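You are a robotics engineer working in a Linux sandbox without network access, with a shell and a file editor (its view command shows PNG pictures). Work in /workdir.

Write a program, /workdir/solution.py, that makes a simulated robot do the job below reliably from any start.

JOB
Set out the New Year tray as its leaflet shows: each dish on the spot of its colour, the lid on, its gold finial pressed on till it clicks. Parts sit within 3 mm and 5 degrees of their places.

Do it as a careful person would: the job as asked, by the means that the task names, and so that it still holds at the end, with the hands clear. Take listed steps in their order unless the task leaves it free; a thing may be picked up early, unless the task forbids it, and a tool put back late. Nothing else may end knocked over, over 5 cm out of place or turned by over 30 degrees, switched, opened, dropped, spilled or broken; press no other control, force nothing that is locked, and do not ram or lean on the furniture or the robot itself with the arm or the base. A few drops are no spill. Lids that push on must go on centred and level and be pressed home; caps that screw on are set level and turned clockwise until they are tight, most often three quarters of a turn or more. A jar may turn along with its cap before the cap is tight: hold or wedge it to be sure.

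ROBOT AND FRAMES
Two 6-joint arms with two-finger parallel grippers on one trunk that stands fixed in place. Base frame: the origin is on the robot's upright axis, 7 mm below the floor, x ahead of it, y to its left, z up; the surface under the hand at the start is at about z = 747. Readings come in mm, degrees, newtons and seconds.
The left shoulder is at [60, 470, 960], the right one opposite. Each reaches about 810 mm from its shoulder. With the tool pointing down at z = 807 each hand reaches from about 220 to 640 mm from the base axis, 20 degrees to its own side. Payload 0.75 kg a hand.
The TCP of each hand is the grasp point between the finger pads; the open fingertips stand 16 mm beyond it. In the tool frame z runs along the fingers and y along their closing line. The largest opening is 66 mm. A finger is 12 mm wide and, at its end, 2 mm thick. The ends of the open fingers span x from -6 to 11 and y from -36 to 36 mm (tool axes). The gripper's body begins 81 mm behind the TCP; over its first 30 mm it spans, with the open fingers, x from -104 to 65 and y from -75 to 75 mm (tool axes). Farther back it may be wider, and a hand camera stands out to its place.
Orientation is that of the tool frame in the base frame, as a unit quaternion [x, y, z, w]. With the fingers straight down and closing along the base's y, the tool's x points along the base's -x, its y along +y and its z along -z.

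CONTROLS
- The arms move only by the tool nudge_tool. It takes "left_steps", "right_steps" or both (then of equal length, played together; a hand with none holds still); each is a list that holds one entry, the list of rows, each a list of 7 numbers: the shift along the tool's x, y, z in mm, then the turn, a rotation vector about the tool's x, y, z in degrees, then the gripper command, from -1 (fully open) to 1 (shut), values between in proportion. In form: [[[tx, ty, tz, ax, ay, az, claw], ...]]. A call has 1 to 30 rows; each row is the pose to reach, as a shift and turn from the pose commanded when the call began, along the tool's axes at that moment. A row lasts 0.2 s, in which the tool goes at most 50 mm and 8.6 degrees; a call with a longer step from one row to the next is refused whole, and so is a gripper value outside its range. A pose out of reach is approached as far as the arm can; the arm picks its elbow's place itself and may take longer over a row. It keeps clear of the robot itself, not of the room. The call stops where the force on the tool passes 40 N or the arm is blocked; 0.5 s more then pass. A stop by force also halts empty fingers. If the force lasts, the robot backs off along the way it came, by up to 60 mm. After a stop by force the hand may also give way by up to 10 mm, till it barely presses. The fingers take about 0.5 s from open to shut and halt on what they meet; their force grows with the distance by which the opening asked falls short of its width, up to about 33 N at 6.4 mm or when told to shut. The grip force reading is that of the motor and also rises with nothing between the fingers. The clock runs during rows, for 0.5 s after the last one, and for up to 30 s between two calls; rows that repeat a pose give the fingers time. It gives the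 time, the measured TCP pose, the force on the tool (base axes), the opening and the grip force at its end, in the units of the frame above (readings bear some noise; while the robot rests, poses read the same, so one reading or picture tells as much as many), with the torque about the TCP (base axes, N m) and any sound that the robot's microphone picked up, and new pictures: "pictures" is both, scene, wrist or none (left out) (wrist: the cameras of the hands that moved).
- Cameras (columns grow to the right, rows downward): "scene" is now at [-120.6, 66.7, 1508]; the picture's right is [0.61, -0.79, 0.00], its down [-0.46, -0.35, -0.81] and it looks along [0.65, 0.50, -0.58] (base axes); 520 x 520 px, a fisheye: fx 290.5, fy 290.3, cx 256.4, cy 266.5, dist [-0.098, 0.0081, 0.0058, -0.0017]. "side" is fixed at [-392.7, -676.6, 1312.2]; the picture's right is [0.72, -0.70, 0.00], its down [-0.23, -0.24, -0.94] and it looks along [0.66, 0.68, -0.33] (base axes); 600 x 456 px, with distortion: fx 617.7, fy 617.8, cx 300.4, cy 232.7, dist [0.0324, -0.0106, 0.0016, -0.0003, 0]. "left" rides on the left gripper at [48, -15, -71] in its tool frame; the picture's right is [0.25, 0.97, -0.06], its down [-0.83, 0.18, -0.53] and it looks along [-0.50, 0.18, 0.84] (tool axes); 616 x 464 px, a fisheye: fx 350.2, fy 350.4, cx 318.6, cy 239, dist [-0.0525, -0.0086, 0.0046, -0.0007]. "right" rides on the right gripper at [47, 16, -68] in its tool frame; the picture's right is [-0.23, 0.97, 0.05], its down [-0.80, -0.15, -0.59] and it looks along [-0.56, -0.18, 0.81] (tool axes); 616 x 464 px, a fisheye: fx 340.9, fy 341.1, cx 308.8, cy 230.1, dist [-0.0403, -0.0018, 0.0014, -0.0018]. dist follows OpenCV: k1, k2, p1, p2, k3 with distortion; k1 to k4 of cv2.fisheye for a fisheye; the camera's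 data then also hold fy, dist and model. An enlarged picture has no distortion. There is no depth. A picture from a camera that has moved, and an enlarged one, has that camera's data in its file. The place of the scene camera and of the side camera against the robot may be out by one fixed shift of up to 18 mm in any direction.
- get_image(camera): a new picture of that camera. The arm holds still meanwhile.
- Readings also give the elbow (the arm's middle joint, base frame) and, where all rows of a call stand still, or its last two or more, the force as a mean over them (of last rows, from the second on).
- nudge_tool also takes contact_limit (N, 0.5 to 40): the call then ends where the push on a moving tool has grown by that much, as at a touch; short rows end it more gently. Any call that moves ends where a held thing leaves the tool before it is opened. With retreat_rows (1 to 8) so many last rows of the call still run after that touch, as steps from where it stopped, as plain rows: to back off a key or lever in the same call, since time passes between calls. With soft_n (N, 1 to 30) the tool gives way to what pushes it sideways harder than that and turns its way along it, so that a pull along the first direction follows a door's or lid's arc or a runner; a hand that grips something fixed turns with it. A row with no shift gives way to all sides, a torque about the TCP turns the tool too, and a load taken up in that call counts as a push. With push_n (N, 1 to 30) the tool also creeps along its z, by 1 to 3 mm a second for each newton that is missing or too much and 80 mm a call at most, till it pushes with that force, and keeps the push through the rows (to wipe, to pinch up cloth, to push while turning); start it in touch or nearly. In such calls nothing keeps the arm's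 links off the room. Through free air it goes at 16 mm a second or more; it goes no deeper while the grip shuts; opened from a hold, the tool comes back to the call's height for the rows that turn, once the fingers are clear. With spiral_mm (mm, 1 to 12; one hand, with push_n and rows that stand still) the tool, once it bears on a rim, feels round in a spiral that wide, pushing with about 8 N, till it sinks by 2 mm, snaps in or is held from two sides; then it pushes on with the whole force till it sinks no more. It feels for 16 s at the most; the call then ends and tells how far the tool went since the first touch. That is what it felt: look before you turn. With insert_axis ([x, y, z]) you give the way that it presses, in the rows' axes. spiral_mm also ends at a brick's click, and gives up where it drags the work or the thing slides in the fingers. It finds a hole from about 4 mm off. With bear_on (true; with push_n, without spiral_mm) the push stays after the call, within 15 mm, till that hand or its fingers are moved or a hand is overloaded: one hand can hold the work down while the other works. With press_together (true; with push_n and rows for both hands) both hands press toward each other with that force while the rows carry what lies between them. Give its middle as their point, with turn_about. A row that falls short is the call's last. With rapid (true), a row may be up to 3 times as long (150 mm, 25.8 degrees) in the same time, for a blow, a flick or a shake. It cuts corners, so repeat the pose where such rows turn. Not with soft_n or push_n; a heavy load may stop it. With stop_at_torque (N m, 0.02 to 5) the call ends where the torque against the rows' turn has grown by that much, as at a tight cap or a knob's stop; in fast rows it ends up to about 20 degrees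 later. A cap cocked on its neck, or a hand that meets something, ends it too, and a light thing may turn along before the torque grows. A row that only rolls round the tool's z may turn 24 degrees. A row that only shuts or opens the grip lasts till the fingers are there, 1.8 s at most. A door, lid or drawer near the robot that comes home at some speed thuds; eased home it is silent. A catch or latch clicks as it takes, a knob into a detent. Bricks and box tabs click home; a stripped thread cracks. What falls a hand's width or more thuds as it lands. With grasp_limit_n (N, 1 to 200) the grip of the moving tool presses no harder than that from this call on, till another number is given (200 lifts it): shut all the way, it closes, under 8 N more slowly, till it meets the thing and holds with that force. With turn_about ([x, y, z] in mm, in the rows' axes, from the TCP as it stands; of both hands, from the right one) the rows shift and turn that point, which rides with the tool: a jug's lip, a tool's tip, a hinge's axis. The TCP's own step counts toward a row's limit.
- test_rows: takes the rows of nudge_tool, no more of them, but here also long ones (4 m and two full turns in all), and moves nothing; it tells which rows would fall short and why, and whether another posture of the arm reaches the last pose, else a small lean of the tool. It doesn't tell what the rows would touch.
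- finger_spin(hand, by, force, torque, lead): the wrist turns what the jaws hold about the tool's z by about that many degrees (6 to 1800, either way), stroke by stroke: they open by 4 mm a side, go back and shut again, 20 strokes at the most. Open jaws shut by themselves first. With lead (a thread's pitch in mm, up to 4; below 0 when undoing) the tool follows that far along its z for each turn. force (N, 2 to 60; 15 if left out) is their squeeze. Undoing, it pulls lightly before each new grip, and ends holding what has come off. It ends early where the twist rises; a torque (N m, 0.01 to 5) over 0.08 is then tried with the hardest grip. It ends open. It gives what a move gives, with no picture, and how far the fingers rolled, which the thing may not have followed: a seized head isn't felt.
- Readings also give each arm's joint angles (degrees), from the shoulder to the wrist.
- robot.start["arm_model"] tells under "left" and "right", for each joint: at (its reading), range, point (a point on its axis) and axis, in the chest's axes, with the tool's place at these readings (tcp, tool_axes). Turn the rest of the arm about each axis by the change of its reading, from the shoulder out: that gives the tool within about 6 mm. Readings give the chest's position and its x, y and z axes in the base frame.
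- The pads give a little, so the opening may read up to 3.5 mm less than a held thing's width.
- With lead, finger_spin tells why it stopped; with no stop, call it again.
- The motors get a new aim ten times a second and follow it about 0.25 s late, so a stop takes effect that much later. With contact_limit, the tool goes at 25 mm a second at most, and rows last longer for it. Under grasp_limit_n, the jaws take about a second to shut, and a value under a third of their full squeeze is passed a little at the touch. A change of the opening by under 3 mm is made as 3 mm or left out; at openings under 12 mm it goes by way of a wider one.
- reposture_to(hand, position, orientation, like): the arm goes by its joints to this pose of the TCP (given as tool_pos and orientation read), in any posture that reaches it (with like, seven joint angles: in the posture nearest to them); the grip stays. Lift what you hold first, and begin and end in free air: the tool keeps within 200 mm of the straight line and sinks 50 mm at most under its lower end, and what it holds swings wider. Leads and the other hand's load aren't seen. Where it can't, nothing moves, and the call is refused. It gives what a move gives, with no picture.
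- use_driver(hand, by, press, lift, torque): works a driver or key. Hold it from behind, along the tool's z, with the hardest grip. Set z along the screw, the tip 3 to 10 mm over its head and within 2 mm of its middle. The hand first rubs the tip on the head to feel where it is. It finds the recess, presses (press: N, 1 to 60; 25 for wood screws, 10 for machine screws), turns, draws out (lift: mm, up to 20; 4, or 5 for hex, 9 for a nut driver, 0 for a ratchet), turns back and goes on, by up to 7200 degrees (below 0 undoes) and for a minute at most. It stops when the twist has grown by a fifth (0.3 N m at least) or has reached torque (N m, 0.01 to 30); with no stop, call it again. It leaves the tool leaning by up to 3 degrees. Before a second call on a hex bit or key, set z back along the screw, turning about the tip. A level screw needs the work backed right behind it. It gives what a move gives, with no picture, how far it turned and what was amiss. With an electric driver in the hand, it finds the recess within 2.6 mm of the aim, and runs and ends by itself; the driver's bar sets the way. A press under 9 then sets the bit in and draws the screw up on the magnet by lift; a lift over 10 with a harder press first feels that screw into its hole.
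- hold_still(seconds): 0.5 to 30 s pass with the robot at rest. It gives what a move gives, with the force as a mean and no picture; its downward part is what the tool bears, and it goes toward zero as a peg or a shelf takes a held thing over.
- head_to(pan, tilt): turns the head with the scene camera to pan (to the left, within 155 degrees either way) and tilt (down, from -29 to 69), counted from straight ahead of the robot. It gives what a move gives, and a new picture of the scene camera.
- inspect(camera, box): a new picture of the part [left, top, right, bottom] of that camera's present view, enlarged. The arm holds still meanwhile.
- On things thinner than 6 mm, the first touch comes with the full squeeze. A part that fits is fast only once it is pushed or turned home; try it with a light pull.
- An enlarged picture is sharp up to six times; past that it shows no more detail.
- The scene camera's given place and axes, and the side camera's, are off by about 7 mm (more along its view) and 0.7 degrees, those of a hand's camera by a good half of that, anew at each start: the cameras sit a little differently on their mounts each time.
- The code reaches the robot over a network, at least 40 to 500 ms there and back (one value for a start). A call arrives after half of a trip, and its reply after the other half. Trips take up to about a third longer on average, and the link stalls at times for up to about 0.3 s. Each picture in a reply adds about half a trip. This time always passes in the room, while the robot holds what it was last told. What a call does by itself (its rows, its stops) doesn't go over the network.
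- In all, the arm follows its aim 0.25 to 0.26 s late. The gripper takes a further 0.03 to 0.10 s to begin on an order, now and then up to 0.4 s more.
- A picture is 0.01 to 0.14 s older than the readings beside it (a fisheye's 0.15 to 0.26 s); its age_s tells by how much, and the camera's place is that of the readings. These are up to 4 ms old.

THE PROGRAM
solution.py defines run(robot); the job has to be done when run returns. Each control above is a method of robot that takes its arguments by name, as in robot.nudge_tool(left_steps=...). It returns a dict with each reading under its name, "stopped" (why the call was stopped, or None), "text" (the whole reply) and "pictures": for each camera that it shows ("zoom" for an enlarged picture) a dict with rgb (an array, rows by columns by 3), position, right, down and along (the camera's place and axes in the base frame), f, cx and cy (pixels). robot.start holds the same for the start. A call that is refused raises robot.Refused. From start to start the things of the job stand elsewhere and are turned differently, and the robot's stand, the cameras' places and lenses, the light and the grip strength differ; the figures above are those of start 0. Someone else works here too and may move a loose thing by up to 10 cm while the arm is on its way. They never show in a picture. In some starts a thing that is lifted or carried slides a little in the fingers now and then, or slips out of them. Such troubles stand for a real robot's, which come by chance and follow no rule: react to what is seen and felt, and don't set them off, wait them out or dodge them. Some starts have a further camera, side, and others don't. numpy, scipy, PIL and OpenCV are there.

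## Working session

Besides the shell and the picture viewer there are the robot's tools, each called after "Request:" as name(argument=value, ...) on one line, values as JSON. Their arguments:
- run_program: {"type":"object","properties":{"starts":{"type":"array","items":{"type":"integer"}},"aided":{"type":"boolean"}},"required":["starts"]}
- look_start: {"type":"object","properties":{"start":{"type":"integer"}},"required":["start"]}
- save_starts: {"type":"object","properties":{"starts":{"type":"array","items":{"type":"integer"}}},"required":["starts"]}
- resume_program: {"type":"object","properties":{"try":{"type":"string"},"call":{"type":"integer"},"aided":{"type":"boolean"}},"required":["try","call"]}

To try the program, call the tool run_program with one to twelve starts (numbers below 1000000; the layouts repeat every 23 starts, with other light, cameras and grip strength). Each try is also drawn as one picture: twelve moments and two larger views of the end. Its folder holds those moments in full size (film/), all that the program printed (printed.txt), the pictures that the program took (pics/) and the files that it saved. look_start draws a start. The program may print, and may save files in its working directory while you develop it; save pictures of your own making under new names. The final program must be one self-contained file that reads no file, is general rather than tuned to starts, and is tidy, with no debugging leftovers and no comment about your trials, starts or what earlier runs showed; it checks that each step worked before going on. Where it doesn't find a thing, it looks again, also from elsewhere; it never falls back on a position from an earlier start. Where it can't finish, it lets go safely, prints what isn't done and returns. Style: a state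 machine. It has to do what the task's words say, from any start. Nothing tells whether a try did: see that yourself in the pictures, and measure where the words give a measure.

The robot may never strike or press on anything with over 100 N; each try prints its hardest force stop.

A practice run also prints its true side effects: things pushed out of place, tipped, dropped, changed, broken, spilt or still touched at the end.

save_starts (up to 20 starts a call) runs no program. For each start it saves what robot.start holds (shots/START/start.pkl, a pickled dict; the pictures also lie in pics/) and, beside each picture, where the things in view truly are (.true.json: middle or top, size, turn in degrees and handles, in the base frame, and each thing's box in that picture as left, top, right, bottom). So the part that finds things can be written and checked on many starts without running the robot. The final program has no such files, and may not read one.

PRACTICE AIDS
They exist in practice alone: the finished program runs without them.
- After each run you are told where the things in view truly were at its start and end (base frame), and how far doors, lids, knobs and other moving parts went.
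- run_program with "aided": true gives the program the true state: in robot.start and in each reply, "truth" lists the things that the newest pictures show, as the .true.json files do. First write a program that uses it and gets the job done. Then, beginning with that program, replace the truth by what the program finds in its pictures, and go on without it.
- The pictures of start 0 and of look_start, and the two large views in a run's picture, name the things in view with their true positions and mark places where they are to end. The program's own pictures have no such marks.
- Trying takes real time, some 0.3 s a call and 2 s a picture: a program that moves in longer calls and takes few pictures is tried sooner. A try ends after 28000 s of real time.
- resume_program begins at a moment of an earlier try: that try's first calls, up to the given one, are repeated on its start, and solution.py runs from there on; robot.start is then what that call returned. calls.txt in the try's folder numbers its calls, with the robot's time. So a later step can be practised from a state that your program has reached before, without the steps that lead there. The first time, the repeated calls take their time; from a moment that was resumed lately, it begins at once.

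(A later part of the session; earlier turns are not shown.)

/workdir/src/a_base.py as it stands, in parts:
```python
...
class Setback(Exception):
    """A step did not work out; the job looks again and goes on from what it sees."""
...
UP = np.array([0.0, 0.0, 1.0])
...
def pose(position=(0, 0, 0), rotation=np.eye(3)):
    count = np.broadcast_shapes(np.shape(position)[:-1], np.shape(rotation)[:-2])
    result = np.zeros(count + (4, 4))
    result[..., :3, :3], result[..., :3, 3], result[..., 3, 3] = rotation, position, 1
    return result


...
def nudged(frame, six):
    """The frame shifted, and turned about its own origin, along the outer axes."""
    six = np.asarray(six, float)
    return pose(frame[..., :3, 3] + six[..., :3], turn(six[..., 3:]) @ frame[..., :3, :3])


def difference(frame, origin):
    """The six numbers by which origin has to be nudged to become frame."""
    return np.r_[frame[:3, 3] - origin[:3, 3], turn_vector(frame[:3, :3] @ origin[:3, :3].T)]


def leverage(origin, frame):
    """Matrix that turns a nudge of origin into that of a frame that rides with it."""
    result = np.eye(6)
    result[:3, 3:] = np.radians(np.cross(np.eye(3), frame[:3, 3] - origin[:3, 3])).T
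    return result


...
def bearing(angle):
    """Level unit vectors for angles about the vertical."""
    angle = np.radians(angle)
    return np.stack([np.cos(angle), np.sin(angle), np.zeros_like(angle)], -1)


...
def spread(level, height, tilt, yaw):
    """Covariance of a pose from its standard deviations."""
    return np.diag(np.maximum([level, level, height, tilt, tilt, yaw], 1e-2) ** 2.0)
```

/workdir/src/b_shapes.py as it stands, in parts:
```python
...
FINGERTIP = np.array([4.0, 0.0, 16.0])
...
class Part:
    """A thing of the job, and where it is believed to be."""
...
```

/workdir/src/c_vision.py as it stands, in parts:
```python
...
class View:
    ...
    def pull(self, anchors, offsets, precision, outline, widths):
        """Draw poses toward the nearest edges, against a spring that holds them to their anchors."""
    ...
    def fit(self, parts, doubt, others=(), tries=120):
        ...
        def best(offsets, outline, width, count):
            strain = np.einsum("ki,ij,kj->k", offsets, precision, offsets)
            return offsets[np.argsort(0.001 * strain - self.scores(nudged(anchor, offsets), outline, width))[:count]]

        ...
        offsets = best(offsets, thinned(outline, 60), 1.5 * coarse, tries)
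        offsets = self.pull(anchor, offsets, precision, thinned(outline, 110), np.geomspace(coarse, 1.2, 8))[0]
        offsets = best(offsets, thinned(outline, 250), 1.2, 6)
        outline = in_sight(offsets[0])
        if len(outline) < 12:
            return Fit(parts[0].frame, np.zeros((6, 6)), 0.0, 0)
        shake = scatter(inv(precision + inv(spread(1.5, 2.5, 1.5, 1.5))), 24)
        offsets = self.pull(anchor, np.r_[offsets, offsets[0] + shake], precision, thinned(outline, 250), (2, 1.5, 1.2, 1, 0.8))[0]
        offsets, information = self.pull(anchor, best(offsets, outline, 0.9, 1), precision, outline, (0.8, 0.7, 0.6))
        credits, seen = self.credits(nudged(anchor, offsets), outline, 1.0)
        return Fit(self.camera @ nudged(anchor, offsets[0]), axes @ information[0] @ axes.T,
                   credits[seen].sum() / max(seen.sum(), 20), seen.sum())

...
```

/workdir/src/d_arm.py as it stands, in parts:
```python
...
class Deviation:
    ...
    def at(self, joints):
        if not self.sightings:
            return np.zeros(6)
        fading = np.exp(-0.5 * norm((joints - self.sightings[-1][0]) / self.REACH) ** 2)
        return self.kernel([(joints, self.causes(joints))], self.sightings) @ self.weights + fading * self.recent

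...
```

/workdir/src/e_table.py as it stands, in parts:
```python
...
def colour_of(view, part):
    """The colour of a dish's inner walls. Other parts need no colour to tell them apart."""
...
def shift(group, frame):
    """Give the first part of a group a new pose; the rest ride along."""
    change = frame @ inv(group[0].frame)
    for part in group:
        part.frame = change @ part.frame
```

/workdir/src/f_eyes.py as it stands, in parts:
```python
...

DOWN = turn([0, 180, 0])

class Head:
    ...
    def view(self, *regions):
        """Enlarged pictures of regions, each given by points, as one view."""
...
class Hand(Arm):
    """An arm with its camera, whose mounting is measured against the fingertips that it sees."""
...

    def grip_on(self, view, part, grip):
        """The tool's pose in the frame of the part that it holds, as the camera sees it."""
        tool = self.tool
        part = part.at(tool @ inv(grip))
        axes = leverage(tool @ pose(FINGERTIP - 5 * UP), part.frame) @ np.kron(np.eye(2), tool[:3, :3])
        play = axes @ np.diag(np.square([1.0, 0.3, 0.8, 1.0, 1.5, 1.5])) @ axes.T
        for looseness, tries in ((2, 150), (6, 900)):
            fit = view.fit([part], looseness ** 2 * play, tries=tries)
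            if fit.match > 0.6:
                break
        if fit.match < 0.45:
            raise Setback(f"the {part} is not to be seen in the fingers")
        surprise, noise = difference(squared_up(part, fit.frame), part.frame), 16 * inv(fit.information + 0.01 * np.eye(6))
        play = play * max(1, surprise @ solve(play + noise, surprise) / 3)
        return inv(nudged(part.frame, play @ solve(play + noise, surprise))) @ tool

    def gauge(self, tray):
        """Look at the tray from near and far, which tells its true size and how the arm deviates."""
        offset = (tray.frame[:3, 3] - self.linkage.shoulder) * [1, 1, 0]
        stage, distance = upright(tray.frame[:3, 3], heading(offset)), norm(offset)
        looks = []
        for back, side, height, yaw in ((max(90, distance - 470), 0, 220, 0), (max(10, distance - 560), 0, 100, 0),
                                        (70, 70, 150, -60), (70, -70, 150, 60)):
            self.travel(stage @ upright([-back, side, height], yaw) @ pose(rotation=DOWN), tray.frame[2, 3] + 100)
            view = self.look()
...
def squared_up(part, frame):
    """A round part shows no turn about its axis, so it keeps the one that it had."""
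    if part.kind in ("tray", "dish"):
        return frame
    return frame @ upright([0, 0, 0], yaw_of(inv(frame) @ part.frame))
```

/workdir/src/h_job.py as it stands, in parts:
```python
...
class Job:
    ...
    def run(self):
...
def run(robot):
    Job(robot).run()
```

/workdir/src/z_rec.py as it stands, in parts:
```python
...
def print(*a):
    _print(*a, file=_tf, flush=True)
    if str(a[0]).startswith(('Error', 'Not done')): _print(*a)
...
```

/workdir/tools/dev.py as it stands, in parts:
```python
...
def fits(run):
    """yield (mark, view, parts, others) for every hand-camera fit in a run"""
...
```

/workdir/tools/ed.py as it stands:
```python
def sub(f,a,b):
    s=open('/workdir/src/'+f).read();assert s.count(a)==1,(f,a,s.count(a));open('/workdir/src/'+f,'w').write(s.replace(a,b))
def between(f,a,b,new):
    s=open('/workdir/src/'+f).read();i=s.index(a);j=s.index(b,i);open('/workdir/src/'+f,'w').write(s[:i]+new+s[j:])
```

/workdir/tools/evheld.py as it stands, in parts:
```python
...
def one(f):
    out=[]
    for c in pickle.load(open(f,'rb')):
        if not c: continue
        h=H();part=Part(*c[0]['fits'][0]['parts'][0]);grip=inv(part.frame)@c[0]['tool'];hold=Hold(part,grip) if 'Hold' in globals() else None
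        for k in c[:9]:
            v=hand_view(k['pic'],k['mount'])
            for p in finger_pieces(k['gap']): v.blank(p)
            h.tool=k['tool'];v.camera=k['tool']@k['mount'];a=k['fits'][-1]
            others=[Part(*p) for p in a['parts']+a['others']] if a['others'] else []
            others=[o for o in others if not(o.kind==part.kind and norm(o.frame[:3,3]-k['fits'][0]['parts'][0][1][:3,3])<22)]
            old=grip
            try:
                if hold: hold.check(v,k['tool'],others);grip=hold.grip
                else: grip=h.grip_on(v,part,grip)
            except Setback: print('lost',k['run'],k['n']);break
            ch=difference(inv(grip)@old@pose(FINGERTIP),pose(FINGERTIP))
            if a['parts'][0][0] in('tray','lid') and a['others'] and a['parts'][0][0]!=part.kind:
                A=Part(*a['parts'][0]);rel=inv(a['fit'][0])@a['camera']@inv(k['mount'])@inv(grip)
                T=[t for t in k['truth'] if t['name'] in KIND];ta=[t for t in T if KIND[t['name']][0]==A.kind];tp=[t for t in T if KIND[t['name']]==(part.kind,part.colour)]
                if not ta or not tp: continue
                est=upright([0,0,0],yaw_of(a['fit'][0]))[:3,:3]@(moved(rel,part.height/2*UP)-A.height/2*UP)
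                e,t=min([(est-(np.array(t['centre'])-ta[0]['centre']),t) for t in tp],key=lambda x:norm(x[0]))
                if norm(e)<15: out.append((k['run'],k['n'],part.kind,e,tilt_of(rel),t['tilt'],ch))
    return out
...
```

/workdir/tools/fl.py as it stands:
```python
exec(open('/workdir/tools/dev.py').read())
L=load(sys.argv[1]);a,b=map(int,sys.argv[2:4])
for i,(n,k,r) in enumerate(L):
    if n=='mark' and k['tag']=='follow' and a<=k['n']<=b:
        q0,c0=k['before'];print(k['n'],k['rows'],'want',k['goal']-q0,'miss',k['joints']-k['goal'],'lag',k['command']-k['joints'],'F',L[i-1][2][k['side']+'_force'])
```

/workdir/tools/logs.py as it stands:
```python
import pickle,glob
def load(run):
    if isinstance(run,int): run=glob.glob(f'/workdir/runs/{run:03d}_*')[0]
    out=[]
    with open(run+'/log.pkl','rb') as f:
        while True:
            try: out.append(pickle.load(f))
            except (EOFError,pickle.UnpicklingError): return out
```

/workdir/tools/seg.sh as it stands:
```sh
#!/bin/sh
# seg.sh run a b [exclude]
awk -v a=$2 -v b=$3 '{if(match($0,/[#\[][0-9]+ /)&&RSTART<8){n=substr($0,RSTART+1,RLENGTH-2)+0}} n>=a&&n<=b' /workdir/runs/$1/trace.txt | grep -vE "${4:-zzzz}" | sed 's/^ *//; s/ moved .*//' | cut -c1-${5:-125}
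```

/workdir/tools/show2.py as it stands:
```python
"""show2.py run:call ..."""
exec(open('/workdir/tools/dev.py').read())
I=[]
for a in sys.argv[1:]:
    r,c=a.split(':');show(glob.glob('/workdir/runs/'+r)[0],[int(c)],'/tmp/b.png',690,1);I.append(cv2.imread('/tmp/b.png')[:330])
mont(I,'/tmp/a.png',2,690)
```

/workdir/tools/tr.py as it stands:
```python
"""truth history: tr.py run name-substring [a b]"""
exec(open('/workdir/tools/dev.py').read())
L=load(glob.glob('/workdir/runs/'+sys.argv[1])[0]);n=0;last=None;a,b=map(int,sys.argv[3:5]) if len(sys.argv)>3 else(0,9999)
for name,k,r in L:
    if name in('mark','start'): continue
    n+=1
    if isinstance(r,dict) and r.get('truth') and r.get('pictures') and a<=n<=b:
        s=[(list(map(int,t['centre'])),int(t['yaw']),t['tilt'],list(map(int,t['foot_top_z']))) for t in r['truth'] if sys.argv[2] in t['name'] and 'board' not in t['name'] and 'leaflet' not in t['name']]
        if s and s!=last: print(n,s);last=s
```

View /tmp/a.png

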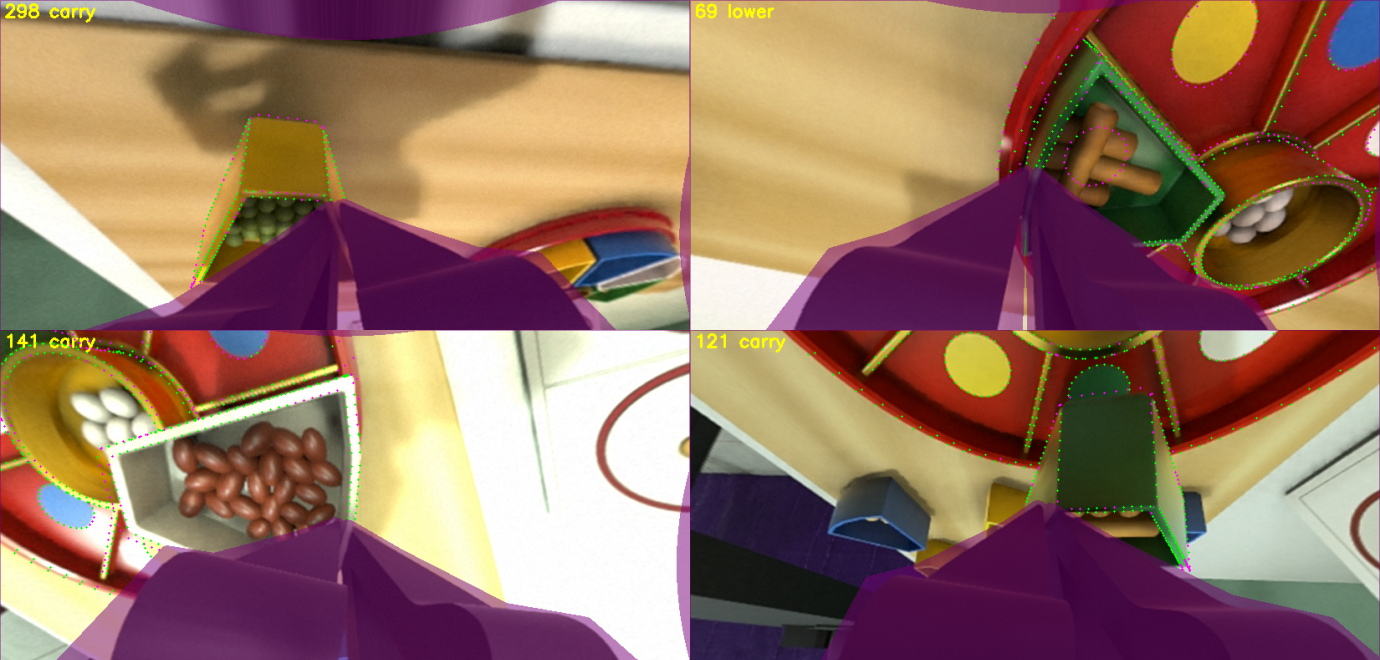

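```bash
cd /workdir && cat > /tmp/e.py <<'EOF'
exec(open('/workdir/tools/ed.py').read())
between('f_eyes.py','    def grip_on','    def gauge','''    def grip_on(self, view, part, grip, others):
        """The tool's pose in the frame of the part that it holds, as the camera sees it.

        The part counts as having slid only if a pose farther off fits clearly better.
        """
        tool = self.tool
        part = part.at(tool @ inv(grip))
        axes = leverage(tool @ pose(FINGERTIP - 5 * UP), part.frame) @ np.kron(np.eye(2), tool[:3, :3])
        play = axes @ np.diag(np.square(PLAY)) @ axes.T
        fit = view.fit([part], TIGHT * play, others, 40)
        for looseness, tries in ((3, 300), (9, 1500)):
            if fit.match < 0.75:
                fit = max(fit, view.fit([part], looseness ** 2 * play, others, tries),
                          key=lambda found: found.match + 0.1 * (found is fit))
        if fit.match < 0.42:
            raise Setback(f"the {part} is not to be seen in the fingers")
        surprise, noise = difference(squared_up(part, fit.frame), part.frame), NOISE * inv(fit.information + 0.01 * np.eye(6))
        play = play * max(1, surprise @ solve(play + noise, surprise) / CHI)
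        return inv(nudged(part.frame, play @ solve(play + noise, surprise))) @ tool

''')
sub('f_eyes.py','DOWN = turn','PLAY, TIGHT, NOISE, CHI, SOFT = [1.0, 0.3, 0.8, 1.0, 1.5, 1.5], 1.0, 16, 3, 0\nDOWN = turn')
sub('c_vision.py','''        offsets, information = self.pull(anchor, best(offsets, outline, 0.9, 1), precision, outline, (0.8, 0.7, 0.6))
        credits, seen = self.credits(nudged(anchor, offsets), outline, 1.0)
''','''        fine = max(1.0, SOFT * zoom)
        offsets, information = self.pull(anchor, best(offsets, outline, 0.9 * fine, 1), precision, outline,
                                         fine * np.array([0.8, 0.7, 0.6]))
        credits, seen = self.credits(nudged(anchor, offsets), outline, fine)
''')
EOF
python /tmp/e.py; sed -i 's/h.grip_on(v,part,grip)/h.grip_on(v,part,grip,others)/; s/ and a\[.parts.\]\[0\]\[0\]!=part.kind:/ and a["parts"][0][0]!=part.kind and a["fit"][2]>.38:/; s/\[:14\])/[:7])/' tools/evheld.py; export OMP_NUM_THREADS=1 OPENBLAS_NUM_THREADS=1; for o in "SOFT=0" "SOFT=.5" "SOFT=.7" "SOFT=.5;PLAY=[.7,.25,.6,.6,1.,1.];CHI=6"; do echo $o; python tools/evheld.py "$o"; done
```

```text
SOFT=0
dish 344 xy [0.94 1.81 2.88] z -0.21 [0.57 1.57 3.25] tilt [0.61 1.76 6.19] change [0.18 1.09 3.31]
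cup 27 xy [0.89 1.42 1.77] z -0.99 [1.05 1.91 2.13] tilt [0.58 1.4  2.63] change [0.33 1.17 1.57]
lid 27 xy [0.69 1.2  1.37] z 1.14 [1.2  1.68 2.17] tilt [0.39 0.57 0.78] change [0.05 0.42 0.76]
finial 31 xy [0.67 1.21 1.27] z 1.43 [1.48 1.92 2.2 ] tilt [0.55 0.88 1.18] change [0.13 0.63 1.17]
[('start3', 69, 'dish', [0.7, -0.0, -3.6], 1, 1), ('start0', 176, 'dish', [0.2, 3.2, -2.2], 2, 2), ('start0', 178, 'dish', [-0.9, -0.3, 0.3], 21, 12), ('start0', 180, 'dish', [-1.0, -0.7, -0.3], 21, 12), ('start0', 191, 'dish', [-0.9, -5.0, -4.8], 3, 11), ('start0', 195, 'dish', [0.2, -1.6, -5.5], 2, 11), ('start10', 121, 'dish', [0.0, -0.4, 1.7], 2, 5)]
SOFT=.5
dish 350 xy [0.95 1.85 2.67] z -0.14 [0.55 1.52 2.59] tilt [0.61 1.74 3.05] change [0.17 0.91 2.56]
cup 27 xy [0.88 1.46 1.76] z -0.94 [1.07 1.86 1.99] tilt [0.55 1.91 2.84] change [0.35 1.1  1.68]
lid 27 xy [0.69 1.2  1.36] z 1.13 [1.2  1.68 2.17] tilt [0.39 0.57 0.78] change [0.05 0.42 0.76]
finial 31 xy [0.67 1.3  1.36] z 1.32 [1.34 1.89 2.14] tilt [0.68 0.84 0.9 ] change [0.11 0.42 0.7 ]
[('start3', 69, 'dish', [0.6, -0.0, -3.6], 1, 1), ('start0', 187, 'dish', [-2.7, -0.4, 0.3], 15, 11), ('start0', 191, 'dish', [-2.4, -0.9, 1.4], 14, 11), ('start10', 121, 'dish', [0.0, -0.4, 1.8], 2, 5), ('start8', 300, 'dish', [-0.5, 0.1, 3.4], 2, 5)]
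SOFT=.7
dish 350 xy [0.94 1.79 2.61] z -0.15 [0.54 1.56 2.41] tilt [0.59 1.62 2.68] change [0.14 0.54 2.05]
cup 27 xy [0.93 1.24 1.31] z -0.92 [0.97 1.76 1.88] tilt [0.64 1.05 1.44] change [0.38 0.92 1.24]
lid 27 xy [0.69 1.23 1.36] z 1.13 [1.2  1.68 2.17] tilt [0.38 0.58 0.79] change [0.07 0.37 0.75]
finial 31 xy [0.67 1.38 1.44] z 1.15 [1.11 1.77 2.03] tilt [0.71 0.87 0.93] change [0.1  0.38 0.49]
[('start3', 69, 'dish', [0.7, -0.1, -3.6], 1, 1), ('start10', 121, 'dish', [0.0, -0.5, 1.8], 1, 5)]
SOFT=.5;PLAY=[.7,.25,.6,.6,1.,1.];CHI=6
dish 350 xy [0.94 1.77 2.6 ] z -0.14 [0.55 1.49 2.49] tilt [0.59 1.54 2.82] change [0.12 0.5  1.82]
cup 27 xy [0.91 1.43 1.65] z -1.0 [1.1  1.77 1.95] tilt [0.51 1.8  2.17] change [0.18 0.82 1.18]
lid 27 xy [0.7  1.2  1.34] z 1.13 [1.2  1.68 2.18] tilt [0.39 0.58 0.75] change [0.06 0.38 0.73]
finial 31 xy [0.67 1.37 1.43] z 1.17 [1.13 1.85 2.04] tilt [0.65 0.81 0.92] change [0.1  0.35 0.44]
[('start3', 69, 'dish', [0.7, -0.1, -3.6], 1, 1), ('start0', 182, 'dish', [-0.4, 1.0, 0.5], 14, 11), ('start10', 121, 'dish', [0.0, -0.5, 1.8], 1, 5), ('start8', 298, 'dish', [-0.5, -0.8, 3.1], 2, 6)]
```

```bash
cd /workdir && python - <<'EOF'
s=open('tools/evheld.py').read()
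s=s.replace("A=Part(*a['parts'][0]);rel=","A=Part(*a['parts'][0]);v.camera=a['camera'];a=dict(a,fit=v.fit([Part(*p) for p in a['parts']],a['doubt'],[Part(*p) for p in a['others']],a['tries']));rel=")
open('tools/evheld.py','w').write(s)
EOF
export OMP_NUM_THREADS=1 OPENBLAS_NUM_THREADS=1; for o in "SOFT=.7;PLAY=[.8,.3,.7,.7,1.2,1.2];CHI=4" "SOFT=1;PLAY=[.8,.3,.7,.7,1.2,1.2];CHI=4;NOISE=6"; do echo $o; python tools/evheld.py "$o"; done
cat > /tmp/m.py <<'EOF'
exec(open('/workdir/tools/dev.py').read())
for s in range(0,23,3):
    class R: start=pickle.load(open(f'/workdir/shots/{s}/start.pkl','rb'))
    o=[]
    for side in('left','right'):
        SOFT=0;a=Hand(R,side);SOFT=.7;b=Hand(R,side);o+=[difference(a.mount,a.bracket)[:3],difference(b.mount,a.mount)[:3]]
    print(s,*o)
EOF
python /tmp/m.py
```

```text
SOFT=.7;PLAY=[.8,.3,.7,.7,1.2,1.2];CHI=4
dish 350 xy [0.97 1.78 2.62] z -0.13 [0.52 1.6  2.41] tilt [0.59 1.55 3.09] change [0.11 0.45 1.71]
cup 27 xy [0.91 1.24 1.29] z -0.97 [1.02 1.72 1.86] tilt [0.56 0.86 1.77] change [0.23 0.63 0.97]
lid 27 xy [0.68 1.19 1.33] z 1.11 [1.21 1.72 2.11] tilt [0.42 0.55 0.62] change [0.06 0.37 0.72]
finial 31 xy [0.66 1.42 1.51] z 1.05 [1.   1.74 1.96] tilt [0.6  0.81 0.89] change [0.08 0.32 0.36]
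[('start3', 69, 'dish', [0.7, -0.1, -3.5], 1, 1), ('start0', 180, 'dish', [-0.3, 1.7, 0.1], 15, 12), ('start0', 182, 'dish', [-0.3, 1.0, 0.3], 15, 11), ('start0', 187, 'dish', [-0.4, 1.7, -0.5], 14, 11), ('start10', 121, 'dish', [0.0, -0.5, 1.8], 1, 5), ('start8', 300, 'dish', [-0.5, 0.3, 4.0], 1, 5)]
SOFT=1;PLAY=[.8,.3,.7,.7,1.2,1.2];CHI=4;NOISE=6
dish 350 xy [0.96 1.78 2.56] z -0.12 [0.51 1.64 2.23] tilt [0.6  1.56 2.89] change [0.12 0.49 1.66]
cup 27 xy [0.87 1.26 1.31] z -0.95 [0.98 1.74 1.89] tilt [0.49 0.77 1.73] change [0.23 0.62 0.92]
lid 27 xy [0.68 1.14 1.33] z 1.1 [1.17 1.73 2.08] tilt [0.35 0.61 0.7 ] change [0.07 0.35 0.73]
finial 31 xy [0.68 1.41 1.51] z 1.06 [1.   1.71 1.98] tilt [0.64 0.81 0.93] change [0.08 0.33 0.4 ]
[('start3', 69, 'dish', [0.8, 0.0, -3.4], 1, 1), ('start0', 182, 'dish', [-0.3, 1.0, 0.4], 14, 11), ('start10', 121, 'dish', [0.0, -0.6, 1.8], 1, 5), ('start8', 300, 'dish', [-0.6, 0.3, 3.8], 1, 5)]
0 [-2.63  0.65 -1.11] [-0.09 -0.09 -0.02] [ 0.51 -1.91 -3.61] [0.03 0.33 0.22]
3 [-0.87  1.12  2.53] [-0.09  0.22 -0.2 ] [ 1.98 -4.37  0.88] [-0.14  0.1  -0.13]
6 [-1.33 -1.81  8.53] [-0.    0.17 -0.17] [-0.9   0.51 -0.28] [-0.25  0.15 -0.16]
9 [ 4.56 -3.84 -4.44] [0.15 0.39 0.04] [-7.28 -0.49  0.14] [ 0.05 -0.24 -0.07]
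12 [-1.06 -0.37  0.15] [ 0.04  0.27 -0.06] [ 1.02  1.42 -1.97] [0.11 0.1  0.17]
15 [ 2.11 -2.6  -1.26] [0.14 0.12 0.05] [  6.92  -0.99 -11.64] [ 0.02 -0.05  0.11]
18 [-1.3  -0.19  3.77] [-0.03  0.19 -0.1 ] [ 2.33 -0.91 -6.61] [-0.12  0.06 -0.06]
21 [-1.07  0.75 -4.59] [-0.06 -0.05 -0.01] [-5.6  -3.04  6.49] [-0.03  0.09 -0.04]
```

```bash
cd /workdir && cat > /tmp/e.py <<'EOF'
exec(open('/workdir/tools/ed.py').read())
sub('f_eyes.py','PLAY, TIGHT, NOISE, CHI, SOFT = [1.0, 0.3, 0.8, 1.0, 1.5, 1.5], 1.0, 16, 3, 0\n','')
sub('c_vision.py','SOFT * zoom','0.7 * zoom')
EOF
python /tmp/e.py; cat > /tmp/fp.py <<'EOF'
exec(open('/workdir/tools/dev.py').read())
from multiprocessing import Pool
cv2.setNumThreads(1)
def one(run):
    g=np.random.default_rng(0);out=[]
    for k,view,parts,others in fits(run):
        if not others or k['fit'].match<.5 or k['fit'].points<25: continue
        grp=parts[0].kind=='tray' and k['state'] in('carry','lower','release')
        if not(k['state'] in('approach','grasp') or grp and (k['state']=='carry' or g.random()<.1)): continue
        v=view();f=v.fit(parts,k['doubt'],others,k['tries']);true=f.frame
        shift(parts,nudged(parts[0].frame,np.r_[g.uniform(15,100)*bearing(g.uniform(0,360)),0,0,0]));w=[]
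        for slack,tries in(((0,0,0,0),120),((10,8,6,10),1000),((45,1,0,4),4000)):
            x=v.fit(parts,k['doubt']+spread(*slack),others,tries);w.append((x.match if x.points>=25 and colour_of(v,parts[0].at(x.frame))==parts[0].colour else 0,norm(x.frame[:3,3]-true[:3,3])<5))
        out.append((parts[0].kind,k['state'],f.match,w,run[5:],k['n']))
    return out
R=sum(Pool(2).map(one,sorted(glob.glob('runs/019*')),1),[]);pickle.dump(R,open('/tmp/fp.pkl','wb'))
for kind in('dish','cup','lid','finial','tray'):
    r=[x for x in R if x[0]==kind];print(kind,len(r),'true',np.percentile([x[2] for x in r],[0,5,25,50]).round(2))
    for j in range(3): print('   wrong',np.percentile([x[3][j][0] for x in r if not x[3][j][1]]+[0],[50,90,98,100]).round(2),'found',np.mean([x[3][j][1] for x in r]).round(2))
EOF
export OMP_NUM_THREADS=1 OPENBLAS_NUM_THREADS=1; time python /tmp/fp.py
```

```text
dish 142 true [0.73 0.81 0.87 0.91]
   wrong [0.   0.28 0.48 0.6 ] found 0.08
   wrong [0.   0.69 0.81 0.85] found 0.42
   wrong [0. 0. 0. 0.] found 0.99
cup 20 true [0.74 0.76 0.84 0.88]
   wrong [0.26 0.49 0.57 0.59] found 0.25
   wrong [0.53 0.72 0.79 0.79] found 0.3
   wrong [0. 0. 0. 0.] found 1.0
lid 10 true [0.86 0.87 0.91 0.93]
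   wrong [0.06 0.11 0.19 0.21] found 0.0
   wrong [0.31 0.49 0.55 0.57] found 0.6
   wrong [0. 0. 0. 0.] found 1.0
finial 12 true [0.86 0.86 0.89 0.92]
   wrong [0.16 0.3  0.35 0.37] found 0.0
   wrong [0.   0.43 0.5  0.52] found 0.58
   wrong [0. 0. 0. 0.] found 1.0
tray 98 true [0.61 0.67 0.73 0.78]
   wrong [0.12 0.17 0.24 0.32] found 0.01
   wrong [0.25 0.53 0.83 0.9 ] found 0.15
   wrong [0. 0. 0. 0.] found 1.0
real	2m13.117s
user	4m11.224s
sys	0m7.609s
```

```bash
cd /workdir && tools/seg.sh 019_start5 163 200 "settle|sight (blue|yellow|green)"; python tools/tr.py 019_start5 "roast" 160 200 | cut -c1-100; python tools/show2.py 019_start5:178 019_start5:187 019_start5:189 019_start5:191
```

```text
#163 lift
#165 held m0.65 n154 change [-1.3 -0.5 0.5 0.1 -0.1 0.1] gap 1.9
#165 carry
[167 nudge_tool] stopped in row 6 (right hand): the held thing left the tool; the commanded pose is now the measured one
Setback in carry: the right arm stopped: stopped in row 6 (right hand): the held thing left the tool; the commanded pose is n
#167 recover
#167 survey
discover: was missing {('dish', 'white'): 1} now {} [('white dish', '569.5 -44.1 750.9', 0)]
#176 choose
MOVE white dish by right from [569.5 -44.1 750.9] to [340.0 140.0 750.9] placing False lean 25 site [30.1 -6.9 25.4]
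#176 approach
#178 sight white dish ok m0.85 n222 sur [-0.8 -1.2 -0.6 -0.1 -0.1 -0.1]
#178 grasp
#180 sight white dish ok m0.73 n212 sur [-0.2 -0.0 0.2 0.2 -0.1 0.2]
#182 lift
#184 held m0.65 n154 change [-2.3 0.0 0.3 0.7 -2.4 -0.1] gap 1.9
#184 carry
#187 held m0.62 n154 change [1.2 0.0 0.3 -0.4 1.5 0.3] gap 1.9
#187 sight finial ok m0.96 n49 sur [2.2 -0.7 1.3 0.4 -0.1 -0.0]
#187 OFF [-1.6 -2.7 43.5 -1.2 1.4 0.1]
#187 lower
#189 held m0.68 n251 change [18.6 -0.8 8.4 -5.4 39.6 11.1] gap 1.9
#189 sight finial ok m0.95 n49 sur [0.1 0.3 0.4 0.3 0.1 -0.0]
#189 OFF [-16.1 -18.4 27.3 -26.9 30.8 -7.9]
#191 held m0.66 n251 change [-0.7 0.0 -0.3 -0.3 -0.5 -0.4] gap 1.9
#191 OFF [1.0 1.9 40.5 0.9 -0.7 0.6]
#193 held m0.61 n251 change [-0.1 -0.1 0.0 -0.1 -0.0 -0.1] gap 1.9
#193 OFF [-1.9 0.1 -0.2 0.0 0.1 0.5]
#193 release
=> white dish parked [-0.0 18.8 0.0 0.0 0.0 9.1] m0.78
#198 choose
MOVE white dish by left from [349.4 156.3 750.9] to [431.2 260.2 758.8] placing True lean 0 site [29.9 8.8 23.8]
#198 approach
161 [([530, 336, 779], 35, 0, [762, 796]), ([596, -63, 771], -18, 0, [754, 788])]
165 [([530, 336, 779], 35, 0, [762, 796]), ([596, -65, 776], -19, 1, [758, 793])]
171 [([530, 336, 779], 35, 0, [762, 796]), ([561, -42, 771], -25, 0, [754, 788])]
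184 [([530, 336, 779], 35, 0, [762, 796]), ([563, -43, 779], -25, 0, [762, 796])]
187 [([530, 336, 779], 35, 0, [762, 796]), ([330, 138, 815], -30, 3, [796, 834])]
189 [([530, 336, 779], 35, 0, [762, 796]), ([332, 141, 808], -30, 1, [790, 826])]
191 [([530, 336, 779], 35, 0, [762, 796]), ([330, 146, 829], -27, 40, [787, 871])]
193 [([530, 336, 779], 35, 0, [762, 796]), ([328, 145, 788], -27, 39, [747, 829])]
198 [([530, 336, 779], 35, 0, [762, 796]), ([341, 158, 771], -21, 0, [754, 788])]
```

```bash
cd /workdir && grep -B14 -A12 "Setback in grasp" runs/019_start0/trace.txt | cut -c1-140; n=$(grep -A1 "Setback in grasp" runs/019_start0/trace.txt | tail -1 | tr -dc 0-9); python tools/fl.py runs/019_start0 $((n-7)) $n
```

```text
     #261 held m0.83 n138 change [0.0 0.0 0.1 -0.0 0.2 0.0] gap 2.0
     #261 sight tray ok m0.58 n552 sur [0.2 0.0 -0.2 0.1 -0.2 -0.0] moved [0.1 -0.0 -0.0 0.0 -0.0 -0.0]
     #261 OFF [0.4 0.4 1.4 -0.0 -0.0 0.0]
  #261 release
     #266 sight tray ok m0.68 n762 sur [0.4 -0.0 -0.5 0.1 -0.2 0.1] moved [0.1 -0.0 -0.0 -0.0 -0.0 0.0]
  => blue dish PLACED [0.8 -0.2 -0.0 -0.0 0.0 -0.2] m0.93
  #266 choose
  MOVE blue dish by right from [632.6 -50.7 752.0] to [420.0 110.0 752.0] placing False lean 36 site [32.0 6.6 28.1]
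  #266 approach
     #269 sight blue dish ok m0.95 n136 sur [4.9 9.1 7.4 -0.9 -1.8 3.3] moved [0.2 0.9 0.0 -0.0 -0.0 0.4]
  #269 grasp
     #270 settle 1 calls left 1.0 [0.4 -0.9 -0.8 -0.0 0.1 0.0]
     #271 sight blue dish ok m0.94 n157 sur [0.8 -0.4 0.5 -1.0 0.2 -0.3] moved [0.5 -0.0 0.0 -0.0 -0.0 -0.1]
     #276 settle 4 calls left 2.5 [-2.2 0.8 -1.4 -0.0 0.1 0.4]
Setback in grasp: the fingers do not get down on the blue dish
  #276 recover
  #276 survey
     discover: was missing {} now {} []
  #283 choose
  MOVE blue dish by right from [631.9 -52.5 752.0] to [420.0 110.0 752.0] placing False lean 36 site [32.0 6.6 28.1]
  #283 approach
     #285 sight blue dish ok m0.97 n124 sur [-0.2 0.6 0.1 -0.3 0.4 0.3] moved [0.0 0.5 0.0 -0.0 -0.0 0.2]
  #285 grasp
     #287 settle 2 calls left 0.6 [0.2 -0.2 1.2 0.2 -0.2 -0.1]
     #288 sight blue dish ok m0.92 n154 sur [-0.2 -0.5 0.1 -1.1 0.1 -0.3] moved [-0.1 -0.0 0.0 -0.0 -0.0 -0.1]
     #292 settle 3 calls left 0.3 [0.2 -0.2 0.1 0.1 -0.0 -0.0]
  #293 lift
270 7 want [-0.1   2.97 -0.54  2.67 -3.27 -6.55] miss [-0.1   0.16 -0.19  0.02  0.19 -0.03] lag [-0.05 -0.67 -0.41  0.11 -0.36 -0.16] F [-2.5, -2.0, -0.3]
272 5 want [ 0.17  1.64  0.15  0.25 -1.96 -0.7 ] miss [-0.15 -0.29  0.24 -0.04  0.5  -0.27] lag [ 0.19 -0.25 -0.18  0.27 -0.66 -0.02] F [-5.1, -2.5, 5.0]
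273 7 want [ 0.15  0.29 -0.24  0.04 -0.5   0.27] miss [ 0.19  0.02 -0.12 -0.05  0.17 -0.09] lag [ 0.01 -0.46 -0.48  0.2  -0.38 -0.11] F [-1.8, 0.1, 0.7]
274 7 want [-0.19 -0.02  0.12  0.05 -0.17  0.09] miss [-0.1  -0.43  0.64 -0.02 -0.07 -0.18] lag [-0.05  0.01 -0.74  0.16 -0.16 -0.  ] F [-5.0, -2.3, 4.4]
275 7 want [ 0.1   0.43 -0.64  0.02  0.07  0.18] miss [-0.14  0.02 -0.1   0.03 -0.   -0.24] lag [ 0.19 -0.37 -0.64  0.12 -0.25  0.06] F [-2.1, -0.9, 0.9]
276 7 want [ 0.14 -0.02  0.1  -0.03  0.    0.24] miss [ 0.11 -0.07  0.4   0.24 -0.02 -0.45] lag [ 0.07 -0.26 -0.5  -0.09 -0.22  0.27] F [-2.3, -1.7, 2.8]
```

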